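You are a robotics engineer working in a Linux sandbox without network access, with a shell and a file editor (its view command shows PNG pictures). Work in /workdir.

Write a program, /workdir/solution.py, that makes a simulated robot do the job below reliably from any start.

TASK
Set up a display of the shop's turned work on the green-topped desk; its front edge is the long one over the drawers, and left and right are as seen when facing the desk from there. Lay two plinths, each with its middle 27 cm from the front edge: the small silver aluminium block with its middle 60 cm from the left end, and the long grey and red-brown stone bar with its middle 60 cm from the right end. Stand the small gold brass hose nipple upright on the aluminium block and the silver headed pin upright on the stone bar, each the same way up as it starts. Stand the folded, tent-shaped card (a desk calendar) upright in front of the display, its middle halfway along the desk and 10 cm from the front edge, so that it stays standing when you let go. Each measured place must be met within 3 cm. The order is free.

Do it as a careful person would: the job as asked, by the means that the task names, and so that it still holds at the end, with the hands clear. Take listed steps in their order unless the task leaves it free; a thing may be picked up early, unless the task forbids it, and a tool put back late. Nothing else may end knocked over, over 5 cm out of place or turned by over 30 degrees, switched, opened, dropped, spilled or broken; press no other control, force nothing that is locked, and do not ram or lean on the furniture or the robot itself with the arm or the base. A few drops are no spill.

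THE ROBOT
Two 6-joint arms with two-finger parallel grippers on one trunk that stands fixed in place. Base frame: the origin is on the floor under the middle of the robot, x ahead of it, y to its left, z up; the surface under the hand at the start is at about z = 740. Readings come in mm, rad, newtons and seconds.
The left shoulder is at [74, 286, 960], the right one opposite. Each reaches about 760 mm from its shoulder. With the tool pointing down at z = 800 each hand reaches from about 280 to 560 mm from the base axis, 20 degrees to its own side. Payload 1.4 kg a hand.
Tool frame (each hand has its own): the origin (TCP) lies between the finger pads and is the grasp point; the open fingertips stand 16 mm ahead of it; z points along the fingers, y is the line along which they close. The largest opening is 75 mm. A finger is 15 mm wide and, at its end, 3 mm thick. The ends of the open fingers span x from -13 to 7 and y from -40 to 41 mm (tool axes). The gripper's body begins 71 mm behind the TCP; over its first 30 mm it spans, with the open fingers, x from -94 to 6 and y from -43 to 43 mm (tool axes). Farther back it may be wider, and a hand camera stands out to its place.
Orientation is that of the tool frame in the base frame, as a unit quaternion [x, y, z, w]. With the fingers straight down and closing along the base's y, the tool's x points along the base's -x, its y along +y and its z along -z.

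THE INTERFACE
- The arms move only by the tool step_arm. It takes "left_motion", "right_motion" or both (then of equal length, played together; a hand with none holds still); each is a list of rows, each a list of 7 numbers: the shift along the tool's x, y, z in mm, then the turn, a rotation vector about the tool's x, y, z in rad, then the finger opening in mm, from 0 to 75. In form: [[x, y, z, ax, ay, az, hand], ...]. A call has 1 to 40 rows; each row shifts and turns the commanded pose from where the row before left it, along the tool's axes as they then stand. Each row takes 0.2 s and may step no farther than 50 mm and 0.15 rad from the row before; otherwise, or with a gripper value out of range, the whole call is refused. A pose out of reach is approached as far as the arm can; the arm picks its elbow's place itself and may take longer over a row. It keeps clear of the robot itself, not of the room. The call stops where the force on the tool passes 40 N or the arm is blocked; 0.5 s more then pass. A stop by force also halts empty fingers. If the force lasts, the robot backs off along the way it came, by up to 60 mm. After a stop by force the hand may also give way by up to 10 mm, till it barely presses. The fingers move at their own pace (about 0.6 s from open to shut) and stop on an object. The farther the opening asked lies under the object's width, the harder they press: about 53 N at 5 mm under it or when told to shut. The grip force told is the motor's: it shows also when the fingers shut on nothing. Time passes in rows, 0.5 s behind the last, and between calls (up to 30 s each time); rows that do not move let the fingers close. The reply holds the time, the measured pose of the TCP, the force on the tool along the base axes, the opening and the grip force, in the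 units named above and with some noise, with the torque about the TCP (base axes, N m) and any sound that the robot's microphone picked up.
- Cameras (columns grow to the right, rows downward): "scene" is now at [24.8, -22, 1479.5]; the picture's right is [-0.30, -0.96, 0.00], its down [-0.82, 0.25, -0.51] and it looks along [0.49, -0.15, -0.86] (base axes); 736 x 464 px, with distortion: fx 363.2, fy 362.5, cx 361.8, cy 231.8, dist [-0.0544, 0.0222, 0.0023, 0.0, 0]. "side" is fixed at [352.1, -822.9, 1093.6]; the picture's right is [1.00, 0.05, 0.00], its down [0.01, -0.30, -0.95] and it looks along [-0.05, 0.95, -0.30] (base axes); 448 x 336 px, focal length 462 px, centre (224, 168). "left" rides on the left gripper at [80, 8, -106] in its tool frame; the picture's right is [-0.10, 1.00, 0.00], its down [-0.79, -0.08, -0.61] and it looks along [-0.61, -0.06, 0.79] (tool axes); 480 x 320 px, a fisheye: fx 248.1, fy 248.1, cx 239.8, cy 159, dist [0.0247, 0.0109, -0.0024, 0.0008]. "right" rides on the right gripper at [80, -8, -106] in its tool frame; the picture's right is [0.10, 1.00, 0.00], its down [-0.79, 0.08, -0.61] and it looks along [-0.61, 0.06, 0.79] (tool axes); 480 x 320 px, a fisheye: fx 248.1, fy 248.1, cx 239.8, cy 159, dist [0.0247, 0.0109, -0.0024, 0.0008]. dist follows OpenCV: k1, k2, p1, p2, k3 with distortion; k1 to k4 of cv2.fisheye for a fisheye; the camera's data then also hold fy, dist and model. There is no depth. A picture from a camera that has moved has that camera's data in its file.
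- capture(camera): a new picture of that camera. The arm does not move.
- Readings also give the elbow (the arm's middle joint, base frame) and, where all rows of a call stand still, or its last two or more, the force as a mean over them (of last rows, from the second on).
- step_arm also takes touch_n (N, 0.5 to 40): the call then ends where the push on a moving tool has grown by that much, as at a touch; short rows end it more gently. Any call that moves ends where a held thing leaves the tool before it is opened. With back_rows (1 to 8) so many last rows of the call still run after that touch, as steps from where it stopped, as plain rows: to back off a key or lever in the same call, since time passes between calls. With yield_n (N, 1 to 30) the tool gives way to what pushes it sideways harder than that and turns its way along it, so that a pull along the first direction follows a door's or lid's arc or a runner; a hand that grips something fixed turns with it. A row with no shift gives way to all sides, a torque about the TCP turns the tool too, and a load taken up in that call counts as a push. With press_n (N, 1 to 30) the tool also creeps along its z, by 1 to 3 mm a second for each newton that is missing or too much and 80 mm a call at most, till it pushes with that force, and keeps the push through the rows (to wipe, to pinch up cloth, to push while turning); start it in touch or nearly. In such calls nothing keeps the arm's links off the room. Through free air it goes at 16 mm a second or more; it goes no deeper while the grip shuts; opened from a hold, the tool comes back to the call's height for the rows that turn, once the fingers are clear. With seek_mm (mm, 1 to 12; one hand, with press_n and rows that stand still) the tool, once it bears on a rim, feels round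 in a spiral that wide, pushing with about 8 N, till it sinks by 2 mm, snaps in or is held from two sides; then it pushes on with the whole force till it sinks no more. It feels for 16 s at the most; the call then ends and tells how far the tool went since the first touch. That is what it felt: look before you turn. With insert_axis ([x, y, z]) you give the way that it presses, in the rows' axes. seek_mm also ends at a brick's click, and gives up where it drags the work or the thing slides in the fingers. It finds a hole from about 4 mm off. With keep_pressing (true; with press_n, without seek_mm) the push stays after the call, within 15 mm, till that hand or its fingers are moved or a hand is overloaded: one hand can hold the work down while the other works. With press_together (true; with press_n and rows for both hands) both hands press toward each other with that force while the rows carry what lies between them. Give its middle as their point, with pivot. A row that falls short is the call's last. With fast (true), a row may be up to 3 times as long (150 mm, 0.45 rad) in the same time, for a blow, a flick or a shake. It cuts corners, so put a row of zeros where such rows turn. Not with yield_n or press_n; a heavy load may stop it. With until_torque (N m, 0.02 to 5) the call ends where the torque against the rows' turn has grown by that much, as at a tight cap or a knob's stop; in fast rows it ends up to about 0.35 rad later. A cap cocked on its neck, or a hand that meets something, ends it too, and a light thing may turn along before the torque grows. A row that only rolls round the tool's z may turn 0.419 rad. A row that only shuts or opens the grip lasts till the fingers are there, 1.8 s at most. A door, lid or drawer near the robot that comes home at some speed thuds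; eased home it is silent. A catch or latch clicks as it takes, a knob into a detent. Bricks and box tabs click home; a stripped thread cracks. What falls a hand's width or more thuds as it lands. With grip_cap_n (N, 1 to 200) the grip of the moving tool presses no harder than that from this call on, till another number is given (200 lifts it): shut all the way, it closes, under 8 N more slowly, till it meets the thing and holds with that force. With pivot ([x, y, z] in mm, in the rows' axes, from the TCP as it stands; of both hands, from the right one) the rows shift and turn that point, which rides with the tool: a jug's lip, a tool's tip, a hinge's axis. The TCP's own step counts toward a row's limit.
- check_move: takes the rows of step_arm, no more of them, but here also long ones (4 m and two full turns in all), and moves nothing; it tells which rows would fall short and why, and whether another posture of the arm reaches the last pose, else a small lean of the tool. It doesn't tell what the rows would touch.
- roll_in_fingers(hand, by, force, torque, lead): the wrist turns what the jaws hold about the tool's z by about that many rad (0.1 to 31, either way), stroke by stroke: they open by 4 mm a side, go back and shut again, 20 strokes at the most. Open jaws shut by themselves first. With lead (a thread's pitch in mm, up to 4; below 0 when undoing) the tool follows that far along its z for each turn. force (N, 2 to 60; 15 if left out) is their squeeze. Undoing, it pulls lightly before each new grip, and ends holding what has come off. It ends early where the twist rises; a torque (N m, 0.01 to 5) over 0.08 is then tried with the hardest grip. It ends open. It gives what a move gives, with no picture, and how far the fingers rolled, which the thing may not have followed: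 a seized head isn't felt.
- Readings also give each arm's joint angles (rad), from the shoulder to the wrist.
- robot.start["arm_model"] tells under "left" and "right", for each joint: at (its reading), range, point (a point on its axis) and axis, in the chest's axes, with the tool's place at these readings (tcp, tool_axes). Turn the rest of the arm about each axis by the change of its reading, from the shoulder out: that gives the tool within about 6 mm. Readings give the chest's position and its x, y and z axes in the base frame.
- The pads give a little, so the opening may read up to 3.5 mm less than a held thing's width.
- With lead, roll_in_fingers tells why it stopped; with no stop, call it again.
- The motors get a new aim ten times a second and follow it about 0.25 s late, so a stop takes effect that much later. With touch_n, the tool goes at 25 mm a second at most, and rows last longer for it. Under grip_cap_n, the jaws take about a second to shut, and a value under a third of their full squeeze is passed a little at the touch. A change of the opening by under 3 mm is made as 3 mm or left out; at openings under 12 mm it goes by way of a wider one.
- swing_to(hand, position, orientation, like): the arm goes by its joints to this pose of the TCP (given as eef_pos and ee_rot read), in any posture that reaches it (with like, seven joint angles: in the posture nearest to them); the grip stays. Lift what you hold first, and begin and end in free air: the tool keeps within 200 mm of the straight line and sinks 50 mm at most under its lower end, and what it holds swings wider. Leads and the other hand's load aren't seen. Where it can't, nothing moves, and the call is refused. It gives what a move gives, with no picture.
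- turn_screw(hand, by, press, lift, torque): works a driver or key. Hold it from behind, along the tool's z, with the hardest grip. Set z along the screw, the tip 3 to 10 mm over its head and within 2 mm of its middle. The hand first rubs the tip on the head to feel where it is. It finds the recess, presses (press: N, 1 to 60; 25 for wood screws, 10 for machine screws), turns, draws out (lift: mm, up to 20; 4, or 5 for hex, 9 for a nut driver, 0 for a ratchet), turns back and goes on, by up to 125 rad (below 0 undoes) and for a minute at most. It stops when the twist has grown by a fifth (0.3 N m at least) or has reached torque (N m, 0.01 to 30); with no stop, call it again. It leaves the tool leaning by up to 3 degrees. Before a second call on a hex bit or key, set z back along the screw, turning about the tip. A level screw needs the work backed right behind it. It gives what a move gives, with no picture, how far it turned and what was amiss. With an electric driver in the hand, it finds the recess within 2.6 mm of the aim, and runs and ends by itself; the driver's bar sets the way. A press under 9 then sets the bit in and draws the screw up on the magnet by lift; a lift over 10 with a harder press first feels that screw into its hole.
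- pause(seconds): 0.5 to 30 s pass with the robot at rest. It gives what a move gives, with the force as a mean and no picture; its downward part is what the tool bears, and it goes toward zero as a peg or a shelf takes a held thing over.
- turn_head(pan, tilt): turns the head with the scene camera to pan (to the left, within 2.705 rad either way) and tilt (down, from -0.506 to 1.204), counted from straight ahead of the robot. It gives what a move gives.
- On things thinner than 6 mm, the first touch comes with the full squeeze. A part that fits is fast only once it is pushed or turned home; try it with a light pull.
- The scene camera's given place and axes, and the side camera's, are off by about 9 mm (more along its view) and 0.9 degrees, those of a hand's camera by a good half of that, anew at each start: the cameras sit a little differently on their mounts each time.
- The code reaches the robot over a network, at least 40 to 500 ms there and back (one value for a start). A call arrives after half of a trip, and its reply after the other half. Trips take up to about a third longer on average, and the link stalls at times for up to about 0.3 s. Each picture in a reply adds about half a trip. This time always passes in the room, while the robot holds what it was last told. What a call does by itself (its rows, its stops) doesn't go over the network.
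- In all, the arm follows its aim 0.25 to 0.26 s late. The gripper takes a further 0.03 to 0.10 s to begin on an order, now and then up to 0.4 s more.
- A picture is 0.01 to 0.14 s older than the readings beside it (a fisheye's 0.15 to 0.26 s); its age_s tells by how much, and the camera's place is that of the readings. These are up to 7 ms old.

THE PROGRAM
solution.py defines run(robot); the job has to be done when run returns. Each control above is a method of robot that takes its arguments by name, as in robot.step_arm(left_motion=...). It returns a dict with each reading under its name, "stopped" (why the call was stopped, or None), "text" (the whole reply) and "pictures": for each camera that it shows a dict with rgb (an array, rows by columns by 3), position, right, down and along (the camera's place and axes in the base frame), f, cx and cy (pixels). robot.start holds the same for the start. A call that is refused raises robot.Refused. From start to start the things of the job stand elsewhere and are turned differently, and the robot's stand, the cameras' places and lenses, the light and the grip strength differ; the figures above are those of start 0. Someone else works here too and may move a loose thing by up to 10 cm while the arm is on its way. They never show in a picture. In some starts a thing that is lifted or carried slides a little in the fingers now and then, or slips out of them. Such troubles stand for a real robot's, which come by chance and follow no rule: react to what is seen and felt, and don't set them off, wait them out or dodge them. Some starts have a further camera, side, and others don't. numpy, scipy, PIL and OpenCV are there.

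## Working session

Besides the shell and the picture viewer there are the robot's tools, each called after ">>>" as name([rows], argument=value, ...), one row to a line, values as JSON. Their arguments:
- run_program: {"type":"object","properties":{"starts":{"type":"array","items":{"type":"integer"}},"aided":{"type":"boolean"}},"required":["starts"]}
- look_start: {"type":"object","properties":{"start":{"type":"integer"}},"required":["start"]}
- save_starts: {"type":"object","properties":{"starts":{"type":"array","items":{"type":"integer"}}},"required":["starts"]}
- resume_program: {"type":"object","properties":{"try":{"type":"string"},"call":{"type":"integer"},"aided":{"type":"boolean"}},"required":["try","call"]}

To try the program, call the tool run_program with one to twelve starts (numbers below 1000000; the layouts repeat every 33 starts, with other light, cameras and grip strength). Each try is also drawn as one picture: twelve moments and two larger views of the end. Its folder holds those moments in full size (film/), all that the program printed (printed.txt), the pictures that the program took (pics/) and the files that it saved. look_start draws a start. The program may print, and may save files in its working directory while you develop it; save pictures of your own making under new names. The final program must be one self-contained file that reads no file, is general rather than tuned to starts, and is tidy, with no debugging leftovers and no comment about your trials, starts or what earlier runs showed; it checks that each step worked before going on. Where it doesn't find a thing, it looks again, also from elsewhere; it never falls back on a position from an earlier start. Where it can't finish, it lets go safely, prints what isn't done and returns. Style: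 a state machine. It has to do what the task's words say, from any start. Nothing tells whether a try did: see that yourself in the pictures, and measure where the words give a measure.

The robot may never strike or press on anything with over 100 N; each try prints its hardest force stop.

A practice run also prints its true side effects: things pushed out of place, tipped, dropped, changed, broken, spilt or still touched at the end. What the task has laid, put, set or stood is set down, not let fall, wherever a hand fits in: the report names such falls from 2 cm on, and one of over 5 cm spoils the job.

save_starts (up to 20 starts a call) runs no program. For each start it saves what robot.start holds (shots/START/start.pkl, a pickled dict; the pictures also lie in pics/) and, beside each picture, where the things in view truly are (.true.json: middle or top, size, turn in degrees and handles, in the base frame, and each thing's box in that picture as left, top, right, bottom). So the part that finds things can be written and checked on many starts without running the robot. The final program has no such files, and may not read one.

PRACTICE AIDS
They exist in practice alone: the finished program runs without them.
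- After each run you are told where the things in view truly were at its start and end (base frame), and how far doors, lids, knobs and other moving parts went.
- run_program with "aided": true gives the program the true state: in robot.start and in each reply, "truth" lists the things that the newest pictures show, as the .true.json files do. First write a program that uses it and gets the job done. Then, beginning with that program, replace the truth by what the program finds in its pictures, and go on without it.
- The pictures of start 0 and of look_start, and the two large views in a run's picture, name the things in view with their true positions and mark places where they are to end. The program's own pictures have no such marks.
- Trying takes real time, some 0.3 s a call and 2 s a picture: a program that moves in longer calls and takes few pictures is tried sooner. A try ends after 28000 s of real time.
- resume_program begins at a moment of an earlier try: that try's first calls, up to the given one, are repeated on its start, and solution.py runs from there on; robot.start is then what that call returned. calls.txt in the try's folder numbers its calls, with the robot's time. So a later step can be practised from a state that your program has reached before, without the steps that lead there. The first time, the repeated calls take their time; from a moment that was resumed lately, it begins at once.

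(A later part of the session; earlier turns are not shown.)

```bash
cd /workdir && wc -l src/*.py && cat build.sh && cat src/a_base.py src/b_view.py
```

```text
  260 src/a_base.py
  307 src/b_view.py
  189 src/c_find.py
  221 src/d_arm.py
  312 src/e_plan.py
  258 src/f_job.py
 1547 total
#!/bin/bash
cd /workdir; cat src/?_*.py > solution.py; [ "$1" = dev ] && cat exp/devtail.py >> solution.py; python -m py_compile solution.py; wc -l solution.py
"""Set up a display of turned work on the green-topped desk.

The head camera maps the desk's speckled top, measures its edges and finds the things on it.
The hand cameras are located on that map, which tells where the fingers truly are. A state
machine moves one thing at a time and looks at the whole desk again after every move, until
each thing is seen in its place. Lengths are in mm, angles in rad, poses are 4 x 4 matrices.
"""

import copy
import itertools
import math
from dataclasses import dataclass, replace
from enum import Enum, auto
from functools import cached_property

import cv2
import numpy as np
from scipy import ndimage
from scipy.optimize import least_squares
from scipy.spatial import ConvexHull
from scipy.spatial.transform import Rotation

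DESK_Z = 740.0
X, Y, Z = 0, 1, 2
UP = np.array([0.0, 0.0, 1.0])
PADS = np.array([-1.0, 0.0, 7.0])       # where things are held, in the tool's frame


class Setback(Exception):
    """A step did not go as planned."""


# ---------------------------------------------------------------- geometry

def shift(offset):
    offset = np.asarray(offset, float)
    pose = np.tile(np.eye(4), offset.shape[:-1] + (1, 1))
    pose[..., :3, 3] = offset
    return pose


def turn(axis, angle):
    angle = np.asarray(angle, float)
    pose = np.tile(np.eye(4), angle.shape + (1, 1))
    a, b = (axis + 1) % 3, (axis + 2) % 3
    pose[..., a, a] = pose[..., b, b] = np.cos(angle)
    pose[..., b, a] = np.sin(angle)
    pose[..., a, b] = -np.sin(angle)
    return pose


def motion(step):
    """The pose given by a shift and a rotation vector."""
    pose = shift(step[:3])
    pose[:3, :3] = Rotation.from_rotvec(step[3:]).as_matrix()
    return pose


def step_between(start, end):
    """The shift and rotation vector, in the axes of start, that lead to end."""
    pose = np.linalg.solve(start, end)
    return np.r_[pose[:3, 3], Rotation.from_matrix(pose[:3, :3]).as_rotvec()]


def straight(start, end, pace, turn_pace=0.1):
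    """Evenly spaced poses after start, up to and including end."""
    step = step_between(start, end)
    count = int(max(norm(step[:3]) / pace, norm(step[3:]) / turn_pace)) + 1
    return [start @ motion(step * (i + 1) / count) for i in range(count)]


def apply(pose, points):
    return points @ np.swapaxes(pose[..., :3, :3], -1, -2) + pose[..., None, :3, 3]


def norm(vectors):
    return np.linalg.norm(vectors, axis=-1)


def unit(vectors):
    return vectors / (norm(vectors)[..., None] + 1e-12)


def blur(image, sigma):
    return cv2.GaussianBlur(np.asarray(image, np.float32), (0, 0), sigma)


def disc(diameter):
    return cv2.getStructuringElement(cv2.MORPH_ELLIPSE, (int(diameter) | 1,) * 2)


def box_distance(points, low, high):
    beyond = np.maximum(low - points, points - high)
    return norm(np.maximum(beyond, 0)) + np.minimum(beyond.max(-1), 0)


def rectangle(x0, x1, y0, y1, z):
    return np.array([[x0, y0, z], [x1, y0, z], [x1, y1, z], [x0, y1, z]], float)


def polygon(radius, corners, z):
    angles = np.arange(corners) * math.tau / corners
    return np.c_[radius * np.sin(angles), radius * np.cos(angles), np.full(corners, z)]


class Grid:
    """Square cells on the desk's plane, with rows along x and columns along y."""

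    def __init__(self, low, high, cell):
        self.low, self.cell = np.array(low, float), cell
        x, y = np.meshgrid(*(np.arange(a, b, cell) for a, b in zip(low, high)), indexing="ij")
        self.points = np.stack([x, y, np.full(x.shape, DESK_Z)], -1).astype(np.float32)
        self.shape = x.shape


class Solid:
    """A convex body spanned by rings of corners. Shiny upright walls mirror the desk, so they
    show only the share `wall` of their own colour."""

    def __init__(self, *rings, wall=1.0, spacing=3.0):
        self.wall = wall
        self.corners = np.concatenate(rings)
        self.planes = np.unique(ConvexHull(self.corners).equations.round(5), axis=0)
        edges = [pair for ring in rings for pair in zip(ring, np.roll(ring, 1, 0))]
        edges += [pair for lower, upper in zip(rings, rings[1:]) for pair in zip(lower, upper)]
        spacing = max(spacing, np.ptp(self.corners, axis=0).max() / 16)
        points, directions = [], []
        for a, b in edges:
            count = max(1, round(norm(b - a) / spacing))
            points += [a + (b - a) * (i + 0.5) / count for i in range(count)]
            directions += [unit(b - a)] * count
        self.edge_points, self.edge_directions = np.array(points), np.array(directions)

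    def cast(self, pose, eye, rays):
        """How far each ray goes to meet the body (inf if it misses), and the normal there."""
        normals = self.planes[:, :3] @ pose[:3, :3].T
        slope = rays @ normals.T + 1e-12
        depth = -(normals @ (eye - pose[:3, 3]) + self.planes[:, 3]) / slope
        entries = np.where(slope < 0, depth, -np.inf)
        entry, leave = entries.max(1), np.where(slope > 0, depth, np.inf).min(1)
        return np.where((0 < entry) & (entry < leave), entry, np.inf), normals[entries.argmax(1)]


# ---------------------------------------------------------------- the things of the job

@dataclass(frozen=True, eq=False)
class Kind:
    """A thing of the job. Its frame has the origin in the middle of its foot and z up."""
    name: str
    solids: tuple
    colour: str
    symmetry: float             # turn about z after which it looks the same
    widths: tuple               # between the fingers, when they close along its y and its x
    hold_height: float          # of the finger pads over its foot
    squeeze: float              # N
    fallen_tilt: float = 0.0    # turn about y when it lies on its side; 0 if it cannot topple
    plinth: "Kind" = None

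    @cached_property
    def corners(self):
        return np.concatenate([solid.corners for solid in self.solids])

    @cached_property
    def size(self):
        return np.ptp(self.corners, axis=0)

    @property
    def search_reach(self):
        return max(18.0, self.size.max() / 4)

    @property
    def is_turned(self):
        return self.plinth is not None


BLOCK = Kind(
    "aluminium block",
    (Solid(rectangle(-24, 24, -19, 19, 0), rectangle(-24, 24, -19, 19, 20), wall=0.4),),
    "grey", math.pi, widths=(38, 48), hold_height=14, squeeze=200)
STONE = Kind(
    "stone bar",
    (Solid(rectangle(-60, 60, -20, 20, 0), rectangle(-60, 60, -20, 20, 28)),),
    "grey", math.pi, widths=(40,), hold_height=16, squeeze=200)
NIPPLE = Kind(
    "hose nipple",
    (Solid(polygon(13.8, 6, 0), polygon(13.8, 6, 8), wall=0.5),
     Solid(polygon(8, 16, 8), polygon(8, 16, 30))),
    "gold", math.pi / 3, widths=(16,), hold_height=24, squeeze=200, fallen_tilt=1.75, plinth=BLOCK)
PIN = Kind(
    "headed pin",
    (Solid(polygon(13, 24, 0), polygon(13, 24, 6), wall=0.15),
     Solid(polygon(7, 16, 6), polygon(7, 16, 40), wall=0.35)),
    "grey", 0.0, widths=(14,), hold_height=22, squeeze=200, fallen_tilt=1.75, plinth=STONE)
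CALENDAR = Kind(
    "desk calendar",
    (Solid(rectangle(-65, 65, -43, 43, 0), rectangle(-65, 65, -5, 5, 129)),),
    "card", math.pi, widths=(23,), hold_height=112, squeeze=18)
KINDS = (BLOCK, STONE, NIPPLE, PIN, CALENDAR)


@dataclass(frozen=True)
class Thing:
    """A kind at rest with its middle over (x, y), on a surface at the height floor. The score
    tells how well the pictures bear that out."""
    kind: Kind
    x: float
    y: float
    yaw: float = 0.0
    fallen: bool = False
    floor: float = DESK_Z
    score: float = 0.0

    @property
    def xy(self):
        return np.array([self.x, self.y])

    @property
    def top(self):
        return self.corners[:, Z].max()

    @property
    def corners(self):
        return apply(self.pose, self.kind.corners)

    @property
    def bodies(self):
        return [(solid, self.pose) for solid in self.kind.solids]

    @cached_property
    def pose(self):
        rest = turn(Y, self.kind.fallen_tilt * self.fallen) @ shift(-UP * self.kind.size[Z] / 2)
        sunk = apply(rest, self.kind.corners)[:, Z].min()
        return shift([self.x, self.y, self.floor - sunk]) @ turn(Z, self.yaw) @ rest

    def rests_on(self, other, margin=0):
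        """Whether it is up on the other thing, with its middle that far inside the edges."""
        inside = np.array([[self.x, self.y, (other.floor + other.top) / 2]])
        return self.floor > other.floor and other.distance(inside)[0] < -margin

    def distance(self, points):
        """A lower bound on how far the points are from the thing."""
        local = apply(np.linalg.inv(self.pose), points)
        return np.min([
            np.maximum((local @ solid.planes[:, :3].T + solid.planes[:, 3]).max(-1),
                       box_distance(local, solid.corners.min(0), solid.corners.max(0)))
            for solid in self.kind.solids], axis=0)


def dropped(kind, pose):
    """The thing as it would come to rest on the desk from that pose."""
    middle = pose[:3, 3] + pose[:3, Z] * kind.size[Z] / 2
    fallen = kind.is_turned and pose[Z, Z] < 0.75
    along = pose[:3, Z if fallen else X]
    return Thing(kind, middle[X], middle[Y], math.atan2(along[Y], along[X]), bool(fallen))


def bodies_of(things):
    return [body for thing in things for body in thing.bodies]


# ---------------------------------------------------------------- pictures

DESK_GREEN = 0.095      # log ratio by which the top is greener than a neutral grey
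AHEAD = Grid((250, -600), (800, 600), 6)


class View:
    """A picture with its lens and pose. Its colours are measured against the desk's top: grey
    is 0 there and 1 on anything neutral, warm is 0 there and grows toward red."""

    def __init__(self, picture):
        self.told = shift(picture["position"])
        axes = np.column_stack([picture["right"], picture["down"], picture["along"]])
        self.told[:3, :3] = Rotation.from_matrix(axes).as_matrix()
        self.pose, self.located = self.told, True
        self.focal = np.array([picture["f"], picture.get("fy", picture["f"])], np.float32)
        self.centre = np.array([picture["cx"], picture["cy"]], np.float32)
        self.dist = [float(k) for k in picture.get("dist", np.zeros(5))]
        self.fisheye = picture.get("model") == "fisheye"
        self.fringe = 5 if self.fisheye else 2      # pixels over which an edge is smeared
        self.screens = []                           # bodies of the robot that stand in the picture

        red, green, blue = np.moveaxis(np.log(np.asarray(picture["rgb"], np.float32) + 8), 2, 0)
        self.shade = (red + green + blue) / 3
        hue = np.dstack([green - (red + blue) / 2, red - blue])
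        hue -= self.desk_hue(blur(hue, 1.5))
        self.grey, self.warm = -hue[..., 0] / DESK_GREEN, hue[..., 1].copy()

    def desk_hue(self, hue):
        """The commonest greenish hue ahead of the robot."""
        samples, inside = self.sample(hue, AHEAD.points)
        samples = samples[inside] if inside.sum() > 100 else hue.reshape(-1, 2)
        bins = np.arange(0.04, 0.17, 0.005), np.arange(-0.35, 0.5, 0.01)
        counts = blur(np.histogram2d(*samples.T, bins)[0], 1.5)
        i, j = np.unravel_index(counts.argmax(), counts.shape)
        peak = np.array([bins[0][i], bins[1][j]], np.float32)
        near = (np.abs(samples - peak) < (0.025, 0.05)).all(1)
        return np.median(samples[near], axis=0) if near.any() else peak

    @property
    def eye(self):
        return self.pose[:3, 3]

    @cached_property
    def foreign(self):
        """How unlike the desk's top each pixel is: about 0 on it, 1 or more on other things."""
        sigma = 1.5 if self.fisheye else 1.0
        return np.hypot(blur(self.grey, sigma), blur(self.warm, sigma) / 0.22)

    def cue(self, colour):
        """About 1 where the picture has that colour and 0 on the desk."""
        if colour == "gold":
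            return np.clip(self.warm / 0.8, 0, 1) * np.clip(1 - blur(self.grey, 0.7), 0, 1)
        return np.clip(self.grey / (0.75 if colour == "card" else 1), -0.5, 1.2)

    def project(self, points):
        pose = self.pose.astype(np.float32)
        x, y, z = np.moveaxis((np.asarray(points, np.float32) - pose[:3, 3]) @ pose[:3, :3], -1, 0)
        k = self.dist
        if self.fisheye:
            radius = np.hypot(x, y) + 1e-6
            angle = np.minimum(np.arctan2(radius, z), 1.6)
            s = angle * angle
            gain = angle * (1 + s * (k[0] + s * (k[1] + s * (k[2] + s * k[3])))) / radius
            u, v = x * gain, y * gain
        else:
            x, y = (np.clip(a / np.maximum(z, 1e-3), -4, 4) for a in (x, y))
            s = x * x + y * y
            gain = 1 + s * (k[0] + s * (k[1] + s * k[4]))
            u = x * gain + 2 * k[2] * x * y + k[3] * (s + 2 * x * x)
            v = y * gain + 2 * k[3] * x * y + k[2] * (s + 2 * y * y)
        return np.stack([u, v], -1) * self.focal + self.centre

    def contains(self, pixels, margin=1):
        rows, columns = self.shade.shape
        u, v = pixels[..., 0], pixels[..., 1]
        return (margin < u) & (u < columns - 1 - margin) & (margin < v) & (v < rows - 1 - margin)

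    def sample(self, image, points, mode=cv2.INTER_LINEAR):
        """The image at a 2-D array of points in space, and which of them it shows."""
        pixels = self.project(points)
        return cv2.remap(image, pixels, None, mode), self.contains(pixels)

    def rays_to(self, points):
        """Unit rays in the camera's own axes."""
        return unit((points - self.eye) @ self.pose[:3, :3])

    def sharp_at(self, points, limit=6.0):
        """Where a pixel covers less than limit mm of the desk."""
        return norm(points - self.eye) ** 2 < limit * self.focal[0] * (self.eye[Z] - DESK_Z)

    def silhouette(self, bodies, grow=0):
        mask = np.zeros(self.shade.shape, np.uint8)
        for solid, pose in bodies:
            pixels = self.project(apply(pose, np.r_[solid.corners, solid.edge_points]))
            if self.contains(pixels).any():
                cv2.fillConvexPoly(mask, cv2.convexHull(pixels.round().astype(np.int32)), 1)
        return cv2.dilate(mask, np.ones((2 * grow + 1,) * 2, np.uint8)) > 0

    def beside(self, things):
        """The pixels that are well clear of these things and of the robot."""
        return ~self.silhouette(bodies_of(things) + self.screens, self.fringe)


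def from_above(views, image_of, points, unseen=0.0):
    """The mean over the views of an image of theirs, laid out on the points."""
    total = count = 0
    for view in views:
        values, inside = view.sample(image_of(view), points)
        if view.screens:
            screened = view.silhouette(view.screens, 4).astype(np.float32)
            inside &= (view.sample(screened, points)[0] == 0) & view.sharp_at(points)
        total, count = total + values * inside, count + inside
    return np.where(count > 0, total / np.maximum(count, 1), unseen).astype(np.float32)


# ---------------------------------------------------------------- the desk

def on_desk(pose, rays):
    """Where rays of a camera at that pose meet the desk's plane."""
    rays = rays @ pose[:3, :3].T
    return pose[:3, 3] + rays * ((DESK_Z - pose[Z, 3]) / rays[:, Z:])


def peak_offset(before, peak, after):
    return (before - after) / (2 * (before + after - 2 * peak) - 1e-9)


class SpeckleMap:
    """The pattern of the desk's top seen from above. Making the head's views agree on it gives
    the error of that camera's mount; matching a hand's view to it gives that camera's pose."""

    grid = Grid((150, -850), (1050, 850), 1.5)

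    def __init__(self, head_views):
        self.mount = np.eye(4)
        for search in (20, 4):
            self.fit_mount(head_views, search)
        layers = [self.pattern(view, self.grid.points) for view in head_views]
        cover = sum(valid for _, valid in layers)
        self.image = sum(image for image, _ in layers) / np.maximum(cover, 1)
        self.valid = np.minimum(cover, 1)

    @staticmethod
    def pattern(view, points):
        shade, inside = view.sample(blur(view.shade, 0.8) if view.fisheye else view.shade,
                                    points, cv2.INTER_CUBIC)
        bare = inside & (view.sample(view.foreign, points)[0] < 0.55) & view.sharp_at(points)
        bare = cv2.morphologyEx(bare.astype(np.uint8), cv2.MORPH_CLOSE, np.ones((5, 5)))
        valid = cv2.erode(bare, np.ones((7, 7))).astype(np.float32)
        fine, coarse = (blur(shade * valid, sigma) / (blur(valid, sigma) + 1e-6)
                        for sigma in (1.2 if view.fisheye else 0.8, 6))
        return (fine - coarse) * valid, valid

    def match(self, points, first, second, search, stride, half=18):
        """Places in the first pattern, and where each is found again in the second."""
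        size = 2 * half + 1
        usable = ((cv2.blur(first[1], (size, size)) > 0.65)
                  & (cv2.blur(second[1], (size, size)) > 0.4))
        padded = np.pad(second[0], search)
        here, there = [], []
        for i, j in np.argwhere(usable[half:-half:stride, half:-half:stride]) * stride:
            window = padded[i:i + size + 2 * search, j:j + size + 2 * search]
            fit = cv2.matchTemplate(window, first[0][i:i + size, j:j + size], cv2.TM_CCORR_NORMED)
            a, b = np.unravel_index(fit.argmax(), fit.shape)
            if fit[a, b] > 0.4 and 0 < min(a, b) and max(a, b) < 2 * search:
                moved = (a - search + peak_offset(*fit[a - 1:a + 2, b]),
                         b - search + peak_offset(*fit[a, b - 1:b + 2]), 0)
                here.append(points[i + half, j + half])
                there.append(here[-1] + np.array(moved) * self.grid.cell)
        return np.reshape(here, (-1, 3)), np.reshape(there, (-1, 3))

    def fit_mount(self, views, search):
        layers = [(view, self.pattern(view, self.grid.points)) for view in views]
        pairs = []
        for (a, first), (b, second) in itertools.combinations(layers, 2):
            here, there = self.match(self.grid.points, first, second, search, 30)
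            pairs.append((a.told, a.rays_to(here), b.told, b.rays_to(there)))
        spread = np.array([7.0] * 3 + [0.01] * 3)

        def misfit(error):
            mount = motion(error * spread)
            gaps = [on_desk(a @ mount, p) - on_desk(b @ mount, q) for a, p, b, q in pairs]
            return np.r_[error, np.concatenate(gaps)[:, :2].ravel()]

        guess = step_between(np.eye(4), self.mount) / spread
        self.mount = motion(least_squares(misfit, guess, loss="cauchy", f_scale=search / 4).x * spread)
        for view in views:
            view.pose = view.told @ self.mount

    def locate(self, view):
        """Correct the pose of a hand's view; tell whether that succeeded."""
        guess = view.pose
        coarse = self.grid.points[::10, ::10]
        shown = np.argwhere(view.contains(view.project(coarse)) & view.sharp_at(coarse))
        if len(shown) < 30:
            return False
        area = tuple(slice(10 * a, 10 * b + 10) for a, b in zip(shown.min(0), shown.max(0)))
        points, known = self.grid.points[area], (self.image[area], self.valid[area])
        stride = int(np.clip(math.sqrt(len(shown)) / 2.5, 6, 18))
        for search, tolerance in ((36, 6.0), (8, 2.0), (3, 1.0)):
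            here, there = self.match(points, self.pattern(view, points), known, search, stride)
            if search > 10 and len(here) > 2:
                keep = self.agreeing(view.rays_to(here), view.rays_to(there))
                here, there = here[keep], there[keep]
            if len(here) < 8:
                view.pose = guess
                return False
            errors = self.fit_pose(view, view.rays_to(here), there, guess, tolerance)
        change = step_between(guess, view.pose)
        if (errors < 2).sum() < max(25, len(errors) / 2) or norm(change[:3]) > 45:
            view.pose = guess
            return False
        return True

    @staticmethod
    def agreeing(rays, wanted):
        """The largest set of matches that a single turn of the camera explains."""
        random = np.random.default_rng(0)
        sets = []
        for _ in range(120):
            pair = random.choice(len(rays), 2, replace=False)
            rotation = Rotation.align_vectors(wanted[pair], rays[pair], weights=(np.inf, 1))[0]
            sets.append(norm(rotation.apply(rays) - wanted) < 0.03)
        return max(sets, key=np.sum)

    @staticmethod
    def fit_pose(view, rays, places, guess, tolerance):
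        """Move the view so that the rays meet the places; give the errors left, in pixels."""
        start, spread = view.pose, np.array([10.0] * 3 + [0.05] * 3)

        def misfit(step):
            view.pose = start @ motion(step * spread)
            gaps = (view.rays_to(places) - rays) * view.focal[0]
            return np.r_[(view.eye - guess[:3, 3]) / 10, gaps.ravel()]

        best = least_squares(misfit, np.zeros(6), loss="cauchy", f_scale=tolerance).x
        return norm(misfit(best)[3:].reshape(-1, 3))


class Desk:
    """The desk's top as a rectangle. Its axes point from the front edge, which faces the robot,
    to the back, and from the right end to the left one."""

    grid = Grid((120, -1000), (1200, 1000), 4)

    def __init__(self, views):
        foreign = from_above(views, lambda view: view.foreign, self.grid.points, unseen=1)
        green = cv2.morphologyEx((foreign < 0.42).astype(np.uint8), cv2.MORPH_OPEN, np.ones((9, 9)))
        labels, count = ndimage.label(green)
        if count == 0:
            raise Setback("no green top is in view")
        largest = 1 + np.bincount(labels.ravel())[1:].argmax()
        outline = cv2.boxPoints(cv2.minAreaRect(self.grid.points[labels == largest][:, :2].copy()))
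        side = outline[1] - outline[0]
        self.yaw = (math.atan2(side[Y], side[X]) + math.pi / 4) % (math.pi / 2) - math.pi / 4
        corners = outline @ self.axes
        self.low, self.high = corners.min(0), corners.max(0)
        if not 1200 < self.length < 1900:
            raise Setback("the ends of the green top are not in view")
        self.fit_edges(views)

    @property
    def axes(self):
        return turn(Z, self.yaw)[:2, :2]

    @property
    def length(self):
        return self.high[Y] - self.low[Y]

    @cached_property
    def bodies(self):
        extent = np.c_[self.low + 8, self.high - 15].ravel()
        return [(Solid(rectangle(*extent, DESK_Z - 1), rectangle(*extent, DESK_Z)), turn(Z, self.yaw))]

    def edge(self, views, axis, guess, outward, span):
        """Where the top ends along one axis, near guess, within that span of the other axis."""
        across = guess + outward * np.arange(-30.0, 30.0)
        local = np.stack(np.meshgrid(across, np.arange(*span, 3.0)), -1)
        xy = (local if axis == X else local[..., ::-1]) @ self.axes.T
        points = np.dstack([xy, np.full(xy.shape[:2], DESK_Z)])
        light = from_above(views, lambda view: np.exp(view.shade), points)
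        green = 1 - np.minimum(from_above(views, lambda view: view.foreign, points, unseen=1), 1)
        weights = np.maximum(green[:, :15].mean(1) - 0.5, 0) + 1e-6
        light, green = (np.average(a, axis=0, weights=weights) for a in (light, green))
        change = np.abs(np.gradient(light)) / (light[:15].mean() + 1) - 0.25 * np.gradient(green)
        return across[change.argmax()]

    def fit_edges(self, views):
        marks = np.linspace(self.low[Y] + 80, self.high[Y] - 80, 9)
        middles = (marks[1:] + marks[:-1]) / 2
        fronts = np.array([self.edge(views, X, self.low[X], -1, s) for s in zip(marks, marks[1:])])
        slope = np.median((fronts[4:] - fronts[:4]) / (middles[4:] - middles[:4]))
        self.yaw -= slope
        self.low[X] = np.median(fronts - slope * middles)
        span = self.low[X] + 30, self.low[X] + 330
        self.low[Y] = self.edge(views, Y, self.low[Y], -1, span)
        self.high[Y] = self.edge(views, Y, self.high[Y], 1, span)

    def place(self, from_front, from_right):
        return self.axes @ (self.low + (from_front, from_right))

    def margin(self, points):
        """How far inside the edges the points lie."""
        return -box_distance(points[..., :2] @ self.axes, self.low, self.high)
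```

```bash
cd /workdir && cat src/c_find.py
```

```text
# ---------------------------------------------------------------- finding the things

CREDIBLE, CERTAIN = 0.42, 0.52     # scores of a fit


def first_hit(bodies, eye, points):
    """How far the rays through the points go to meet one of the bodies, the normal there, and
    the share of its own colour that the body shows there."""
    rays = unit(points - eye)
    depths, normals = map(np.array, zip(*(solid.cast(pose, eye, rays) for solid, pose in bodies)))
    nearest = depths.argmin(0), np.arange(len(rays))
    depth, normal = depths[nearest], normals[nearest]
    wall = np.array([solid.wall for solid, _ in bodies])[nearest[0]]
    met = np.isfinite(depth)
    return depth, normal * met[:, None], np.where(normal[:, Z] > 0.5, 1, wall) * met


def lattice(reach, pace, axes):
    """All offsets up to reach along each of the axes."""
    ticks = np.arange(-round(reach / pace), round(reach / pace) + 1) * pace
    return np.array(list(itertools.product(ticks, repeat=len(axes)))) @ np.array(axes)


class Evidence:
    """What one view says about the outline of something of a given colour near a place. Bodies
    before it hide the outline; against bodies behind it only a step in brightness counts."""

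    def __init__(self, view, colour, place, tolerance, before=(), behind=()):
        self.view = view
        pixel = norm(place - view.eye) / view.focal[0]
        sigma = max(tolerance / pixel, view.fringe / 4)
        self.reach = (1.5 * sigma + 0.5) * pixel
        shown = ~view.silhouette(before, view.fringe // 2)
        plain = ~view.silhouette([] if colour == "gold" else behind)
        self.field = blur(np.dstack([view.cue(colour), view.shade, shown, plain]), sigma)

    @classmethod
    def about(cls, view, thing, others, tolerance):
        def order(item):
            return -item.floor, norm(item.xy - view.eye[:2])

        before = [other for other in others if order(other) < order(thing)]
        return cls(view, thing.kind.colour, thing.pose[:3, 3], tolerance,
                   bodies_of(before) + view.screens, bodies_of(others))

    def weigh(self, bodies, offsets):
        """For each offset of the bodies: how well steps in colour and in brightness agree with
        their edges, from 0 to about 1, and the share of the edges that can be judged."""
        eye = self.view.eye
        points = np.concatenate([apply(pose, solid.edge_points) for solid, pose in bodies])
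        along = np.concatenate([solid.edge_directions @ pose[:3, :3].T for solid, pose in bodies])
        across = unit(np.cross(points - eye, along))
        probes = np.concatenate([points, points + 0.4 * across, points - 0.4 * across])
        depth, normal, share = (np.split(a, 3) for a in first_hit(bodies, eye, probes))
        edge = (depth[0] > norm(points - eye) - 0.5) & (norm(normal[1] - normal[2]) > 0.7)
        step = (share[1] - share[2])[edge]

        (a, a_inside), (b, b_inside) = (
            self.view.sample(self.field, (points + side * across)[edge] + offsets[:, None])
            for side in (self.reach, -self.reach))
        shown = a[..., 2] * b[..., 2] * (a_inside & b_inside) + 1e-6
        plain = shown * a[..., 3] * b[..., 3] / (step @ step)
        colour = (plain * (a[..., 0] - b[..., 0])) @ step
        light = (shown * np.minimum(np.abs(a[..., 1] - b[..., 1]) / 0.25, 1)).mean(1)
        return np.array([0.6 * colour + 0.4 * light, 0.6 * plain @ step ** 2 + 0.4 * shown.mean(1)])


def scores_from(agreement, judged):
    return agreement / np.maximum(judged, max(0.35, 0.8 * judged.max()))


def can_rest(thing, offsets, others):
    """For each offset: whether the thing would be borne there, and be outside all the others."""
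    feet = np.r_[thing.xy, thing.floor] + offsets
    borne, free = np.full(len(feet), thing.floor == DESK_Z), True
    for other in others:
        borne |= other.distance(feet - 3 * UP) < 0
        free &= other.distance(feet + 10 * UP) > 6
    return borne & free


def fit(views, guess, others, reach, swing=math.pi):
    """The pose within reach and swing of the guess that the views bear out best."""
    kind = guess.kind
    swing = min(swing, (math.tau if guess.fallen else kind.symmetry) / 2)
    for pace in (max(2.0, kind.size.max() / 30), 0.7):
        evidence = [Evidence.about(view, guess, others, pace / 2) for view in views]
        offsets, turn_pace = lattice(reach, pace, np.eye(3)[:2]), 3 * pace / kind.size.max()
        trials = []
        for yaw in guess.yaw + lattice(swing, turn_pace, [1]):
            thing = replace(guess, yaw=yaw)
            scores = scores_from(*sum(item.weigh(thing.bodies, offsets) for item in evidence))
            if kind.is_turned:
                scores *= can_rest(thing, offsets, others)
            x, y = thing.xy + offsets[scores.argmax(), :2]
            trials.append(replace(thing, x=x, y=y, score=scores.max()))
        guess = max(trials, key=lambda trial: trial.score)
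        reach, swing = 1.5 * pace, min(swing, turn_pace)
    return guess


def fit_held(view, kind, tool, held, others):
    """The pose of a held thing, which may have slid down or turned between the pads."""
    expected = pose = tool @ np.linalg.inv(held)
    for pace, reach, swing in ((2.0, 32, 0.6), (0.7, 3, 0.1)):
        evidence = Evidence(view, kind.colour, tool[:3, 3], pace / 2, behind=view.screens + bodies_of(others))
        offsets, pivot = lattice(reach, pace, tool[:3, [X, Z]].T), tool @ shift(PADS)
        trials = []
        for angle in lattice(swing, 2.5 * pace / kind.size.max(), [1]):
            turned = pivot @ turn(Y, angle) @ np.linalg.solve(pivot, pose)
            scores = evidence.weigh([(solid, turned) for solid in kind.solids], offsets)[0]
            moved = turned[:3, 3] + offsets - expected[:3, 3]
            scores -= norm(moved * [5, 5, 1.5]) / 1000 + np.maximum(moved[:, Z] - 2, 0) / 50
            scores -= norm(turned[:3, Z] - expected[:3, Z]) / 4
            trials.append((shift(offsets[scores.argmax()]) @ turned, scores.max()))
        pose = max(trials, key=lambda trial: trial[1])[0]
    return pose


def likely_places(views, kind, desk, others, count=16):
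    """Where the desk shows patches of the kind's colour and size, the most distinct first."""
    points, size = desk.grid.points + UP * kind.size[Z] / 2, kind.size.mean()
    unexplained = {view: view.silhouette(desk.bodies) & view.beside(others) for view in views}
    covered = from_above(views, lambda view: view.foreign * unexplained[view], points) > 0.45
    width = (np.median(kind.size) + 32) / desk.grid.cell
    bulky = cv2.dilate(cv2.erode(covered.astype(np.uint8), disc(width)), disc(width + 6))
    patches = from_above(views, lambda view: view.cue(kind.colour) * unexplained[view], points)
    blobs = blur(patches * (1 - bulky), size / 4 / desk.grid.cell)
    blobs -= ndimage.grey_opening(blobs, int(2 * size / desk.grid.cell))
    if kind.is_turned:
        blobs /= 1 + 20 * blur(covered, width / 2)
    blobs[desk.margin(points) < 12] = 0
    for _ in range(count):
        best = points[np.unravel_index(blobs.argmax(), blobs.shape)]
        yield best[:2].astype(float)
        blobs[norm(points - best) < 1.5 * kind.search_reach] = 0


def distinctness(views, thing, desk, others):
    """1 if the desk is hidden within the thing's outline and bare round it, less if not."""
    area, amiss = 1.0, 0.0
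    for view in views:
        within = view.silhouette(thing.bodies)
        around = view.silhouette(thing.bodies, 5 * view.fringe // 2) & view.beside(others + [thing])
        area += within.sum()
        amiss += np.where(view.silhouette(desk.bodies), 1, 0.3)[around & (view.foreign > 0.5)].sum()
        if all(solid.wall == 1 for solid in thing.kind.solids):
            amiss += (view.foreign[within] < 0.2).sum()
    return 1 / (1 + 3 * amiss / area)


def recognise(views, guess, desk, others):
    """The best fit near the guess. A turned part may stand or lie, on the desk or on a plinth;
    any other way than the guessed one has to fit clearly better."""
    reach = guess.kind.search_reach
    best = fit(views, guess, others, reach)
    if norm(best.xy - guess.xy) > 0.8 * reach:
        best = fit(views, best, others, reach)
    if guess.kind.is_turned:
        floors = [DESK_Z] + [other.top for other in others if other.kind in (BLOCK, STONE)
                             and other.distance(best.corners).min() < reach]
        rivals = [fit(views, replace(best, floor=floor, fallen=fallen), others, reach + abs(floor - best.floor))
                  for floor in floors for fallen in (False, True)
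                  if (floor, fallen) != (best.floor, best.fallen)]
        rival = max(rivals, key=lambda thing: thing.score * (0.93 if thing.fallen else 1))
        if rival.score > 1.08 * best.score:
            best = rival
    return replace(best, score=best.score * distinctness(views, best, desk, others))


def find(views, kind, desk, others, hints):
    """Look for the kind where the hints expect it, then all over the desk. None if not found."""
    guesses = (Thing(kind, *xy) for xy in likely_places(views, kind, desk, others))
    found = []
    for guess in itertools.chain(hints, guesses):
        found.append(recognise(views, guess, desk, others))
        if found[-1].score > CERTAIN:
            break
    best = max(found, key=lambda thing: thing.score)
    return best if best.score > CREDIBLE else None


def is_gone(view, thing, others):
    """Whether the view shows the thing's place well, and the thing is not there."""
    evidence = Evidence.about(view, thing, others, 1.0)
    agreement, judged = evidence.weigh(thing.bodies, lattice(8, 2, np.eye(3)[:2]))
    return view.sharp_at(thing.pose[:3, 3], 2.5) and judged.mean() > 0.75 and (agreement / judged).max() < 0.3
```

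```bash
cd /workdir && cat src/d_arm.py
```

```text
# ---------------------------------------------------------------- the arms

JOINT_LOW = np.array([-2.583, -1.536, 0.035, -1.536, 0.035, -2.059])
JOINT_HIGH = np.array([3.019, 2.059, 3.054, 1.536, 3.107, 2.059])
PARKED = np.array([-1.57, -0.02, 1.85, 1.32, 1.57, 0.0])    # folded, out of the head's sight
DRAG = np.array([0.004, 0.013, 0.005, 0.006, 0.005, 0.005])  # by which friction holds joints back

# A finger in the tool's frame, with its pad in the plane y = 0: roughly, and its tip exactly.
FINGER = Solid(rectangle(-3, 7, 0, 3.5, 16), rectangle(-70, 7, 0, 28, -50))
FINGERTIP = Solid(rectangle(1.5, 5, 0, 3, 16), rectangle(-6, 6, 0, 3.9, 11),
                  rectangle(-20, 5, 0, 8.4, -8), spacing=1.5)
PALM = Solid(rectangle(-94, 6, -65, 65, -100), rectangle(-94, 6, -65, 65, -55))


def fingers(solid, tool, opening):
    outward = shift(np.multiply.outer(opening, [0, 0.5, 0]))
    return [(solid, tool @ np.diag([1, side, 1, 1]) @ outward) for side in (1, -1)]


class Linkage:
    """The geometry of one arm; sign is 1 for the left one and -1 for the right one."""

    SHOULDER, UPPER_ARM, FOREARM, WRIST, HAND = 20, 264, (245, 0, 60), 74, (44, 0, 166.3)

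    def __init__(self, sign):
        self.sign, self.base = sign, np.array([60.0, 300.0 * sign, 960.0])

    def frames(self, joints):
        """The poses of the forearm's far end, of the wrist and of the tool."""
        q, sign, right = np.moveaxis(joints, -1, 0), self.sign, math.pi / 2
        shoulder = shift(self.base) @ turn(Z, -sign * q[0]) @ shift([self.SHOULDER, 0, 0])
        elbow = shoulder @ turn(Y, q[1]) @ shift([0, 0, self.UPPER_ARM])
        forearm = elbow @ turn(Y, q[2] - right) @ shift(self.FOREARM)
        wrist = forearm @ turn(Y, q[3]) @ shift([self.WRIST, 0, 0])
        flange = wrist @ turn(Z, sign * (q[4] - right)) @ turn(X, -sign * q[5])
        return forearm, wrist, flange @ turn(Y, right) @ shift(self.HAND)

    def tool(self, joints):
        return self.frames(joints)[2]

    def solve(self, poses):
        """The joint angles for tool poses, and by how many mm the poses are within reach."""
        wrist = poses[..., :3, 3] - poses[..., :3, :3] @ self.HAND - self.base
        heading = np.arctan2(wrist[..., Y], wrist[..., X])
        hand = turn(Z, -heading) @ poses @ turn(Y, -math.pi / 2)
        pitch = np.arctan2(-hand[..., Z, X], hand[..., X, X])
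        yaw = np.arcsin(np.clip(hand[..., Y, X], -1, 1))
        roll = np.arctan2(-hand[..., Y, Z], hand[..., Y, Y])

        out = norm(wrist[..., :2]) - self.SHOULDER - self.WRIST * np.cos(pitch)
        up = wrist[..., Z] + self.WRIST * np.sin(pitch)
        span, a, b = np.hypot(out, up), self.UPPER_ARM, norm(self.FOREARM)
        bend = np.arccos(np.clip((span ** 2 - a * a - b * b) / (2 * a * b), -1, 0.99))
        shoulder = np.arctan2(out, up) - np.arctan2(b * np.sin(bend), a + b * np.cos(bend))
        elbow = bend + math.atan2(self.FOREARM[Z], self.FOREARM[X])
        joints = np.stack([-self.sign * heading, shoulder, elbow, pitch - shoulder - elbow + math.pi / 2,
                           math.pi / 2 + self.sign * yaw, -self.sign * roll], -1)
        room = np.minimum(joints - JOINT_LOW, JOINT_HIGH - joints).min(-1)
        return joints, np.minimum(a + b - span, 100 * (room - 0.03))

    def reachable(self, poses):
        """The poses, tilted outward where that is needed to reach them."""
        for _ in range(2):
            joints, slack = self.solve(poses)
            pivot = shift(poses[..., :3, 3]) @ turn(Z, -self.sign * joints[..., 0])
            poses = pivot @ turn(Y, np.clip((slack - 10) / 200, -0.2, 0)) @ np.linalg.solve(pivot, poses)
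        return poses

    def backed_off(self, poses, distance):
        return self.reachable(shift(distance * unit(UP - poses[..., :3, Z])) @ poses)

    def sweep(self, postures, pace):
        """The postures with others between them, so that the tool steps by at most pace mm."""
        path = [postures[0]]
        for start, end in zip(postures, postures[1:]):
            steps = np.diff(self.tool(np.linspace(start, end, 9)), axis=0)[:, :3]
            shifts, turns = norm(steps[..., 3]), norm(norm(steps[..., :3])) / math.sqrt(2)
            count = int(8 * max(shifts.max() / pace, turns.max() / 0.13)) + 1
            path.extend(np.linspace(start, end, count + 1)[1:])


def folded(joints):
    """The arm drawn in, with the same heading."""
    return np.r_[joints[0], PARKED[1:]]


class Arm:
    """One arm with its camera. Poses are true ones: the readings are corrected by offsets of
    the joints, which are fitted to the pictures that could be located on the desk."""

    def __init__(self, robot, side):
        self.robot, self.side = robot, side
        self.linkage = Linkage(1 if side == "left" else -1)
        self.offsets = np.zeros(9)      # of the six joints and of the arm's base
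        self.sightings = []             # joint readings, each with the camera's true pose
        self.told_mount = self.mount = None
        self.tip_scores = []
        self.drag = np.array([-DRAG, DRAG])
        self.read(robot.start)
        self.aim, self.asked_opening = self.joints, self.opening

    def read(self, reply):
        self.joints = np.delete(reply[f"{self.side}_joint angles"], 2)
        self.opening = reply[f"{self.side}_opening"]
        if reply.get("stopped"):
            self.aim = self.joints
            raise Setback(f"the {self.side} arm stopped: {reply['stopped']}")

    def pose_at(self, joints, offsets):
        return shift(offsets[6:]) @ self.linkage.tool(joints + offsets[:6])

    @property
    def pose(self):
        return self.pose_at(self.joints, self.offsets)

    def joints_for(self, poses):
        return self.linkage.solve(shift(-self.offsets[6:]) @ np.array(poses))[0] - self.offsets[:6]

    def command(self, aims, **options):
        """Aim the joints at each of these postures in turn."""
        aims = np.clip(aims, JOINT_LOW + 0.01, JOINT_HIGH - 0.01)
        poses = self.linkage.tool(self.linkage.sweep([self.aim, *aims], 48))
        rows = [[*step_between(a, b).tolist(), float(self.asked_opening)] for a, b in zip(poses, poses[1:])]
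        for first in range(0, len(rows), 40):
            self.read(self.robot.step_arm(**{f"{self.side}_motion": rows[first:first + 40]}, **options))
        self.aim = aims[-1]

    def drive(self, postures, pace=40, free=True):
        """Go through the postures by at most pace mm in a row. Each joint is aimed ahead by as
        much as friction holds it back, which is learnt from the moves through free air."""
        path = self.linkage.sweep([self.joints, *postures], pace)
        leads = [np.clip(self.aim - self.joints, *self.drag)]
        for step in np.diff(path, axis=0):
            leads.append(np.clip(leads[-1] + 5 * step, *self.drag))
        self.command((path + leads)[1:])
        sliding = free & (leads[-1] == self.drag) & (np.abs(self.joints - path[0]) > 0.01)
        usual = np.array([-DRAG, DRAG])
        lag = np.clip(self.aim - self.joints, usual - DRAG, usual + DRAG)
        self.drag = self.drag + 0.4 * sliding * (lag - self.drag)

    def go_to(self, pose, pace=15, free=True):
        self.drive(self.joints_for(straight(self.pose, pose, pace)), free=free)

    def settle(self, pose, tolerance):
        """Bring the pads to their place in the pose, sparing the shoulder, which sticks most."""
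        ease = np.array([1, 0.15, 1, 1.3, 0.7, 0.1])
        for _ in range(3):
            pads = self.pose_at(self.joints + 1e-3 * np.eye(7, 6) * ease, self.offsets)[:, :3] @ [*PADS, 1]
            error = pose[:3] @ [*PADS, 1] - pads[6]
            if norm(error) < tolerance:
                return
            step = np.linalg.lstsq((pads[:6] - pads[6]).T, error, rcond=None)[0] * 1e-3 * ease
            self.drive([self.joints + step if np.abs(step).max() < 0.04 else self.joints_for(pose)])

    def lower(self, gap):
        """Sink, by the expected gap and on, until something bears the load."""
        for depth in (max(gap, 0) + 10, 15, 15, 15):
            pose = shift(-depth * UP) @ self.pose
            self.go_to(pose, pace=5, free=False)
            if self.pose[Z, 3] - pose[Z, 3] > 5:
                return
        raise Setback("nothing bears the load")

    def set_fingers(self, opening, squeeze=200):
        """Open or shut the fingers, with the arm relaxed where it is."""
        relaxed = [self.joints + self.drag.mean(0)]
        if opening > self.asked_opening:
            self.command(relaxed)
        self.asked_opening = opening
        self.command(3 * relaxed, grip_cap_n=squeeze)

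    def park(self, via=()):
        self.drive([*via, folded([self.joints, *via][-1]), PARKED])
        pose = self.linkage.tool(PARKED)
        self.read(self.robot.swing_to(
            hand=self.side, position=pose[:3, 3].tolist(), like=np.insert(PARKED, 2, 0).tolist(),
            orientation=Rotation.from_matrix(pose[:3, :3]).as_quat().tolist()))
        self.aim = PARKED

    def look(self, speckles):
        """A view from the hand, placed as well as possible. It refines the arm's offsets."""
        view = View(self.robot.capture(camera=self.side)["pictures"][self.side])
        if self.mount is None:
            self.told_mount = self.mount = np.linalg.solve(self.linkage.tool(self.joints), view.told)
        if self.asked_opening > 30:
            self.fit_mount(view)
        view.pose = self.pose @ self.mount
        view.located = speckles.locate(view)
        if view.located:
            self.sightings.append((self.joints, view.pose))
            self.fit_offsets()
        tool = view.pose @ np.linalg.inv(self.mount)
        view.screens = fingers(FINGER, tool, self.opening) + [(PALM, tool)]
        return view

    def fit_mount(self, view):
        """Find from the fingertips in the picture where the camera sits on the hand."""
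        view.pose = self.told_mount
        shifts = lattice(8, 1, (view.pose[:3, :3] * [1, 1, 2.2]).T)
        evidence = Evidence(view, "grey", np.zeros(3), 0.5)
        self.tip_scores.append(evidence.weigh(fingers(FINGERTIP, np.eye(4), self.opening), shifts)[0])
        weights = np.exp(np.mean(self.tip_scores, axis=0) / 0.012 - (norm(shifts) / 9) ** 2)
        self.mount = shift(-np.average(shifts, axis=0, weights=weights)) @ self.told_mount

    def fit_offsets(self):
        """Sightings count the more the nearer their posture is to the present one."""
        joints, cameras = map(np.array, zip(*self.sightings[-16:]))
        seen = cameras @ np.linalg.inv(self.mount)
        weights = 1 / (0.6 + 2 * norm(joints - self.joints))
        weights[-1] *= 2
        spread = np.array([0.04] * 6 + [3.0] * 3)
        marks = np.r_[np.zeros((1, 3)), 100 * np.eye(3), -100 * np.eye(3)]

        def misfit(scaled):
            gaps = apply(self.pose_at(joints, scaled * spread), marks) - apply(seen, marks)
            return np.r_[scaled, (gaps * weights[:, None, None] / 2.5).ravel()]

        self.offsets = least_squares(misfit, self.offsets / spread, loss="soft_l1", f_scale=2).x * spread
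```

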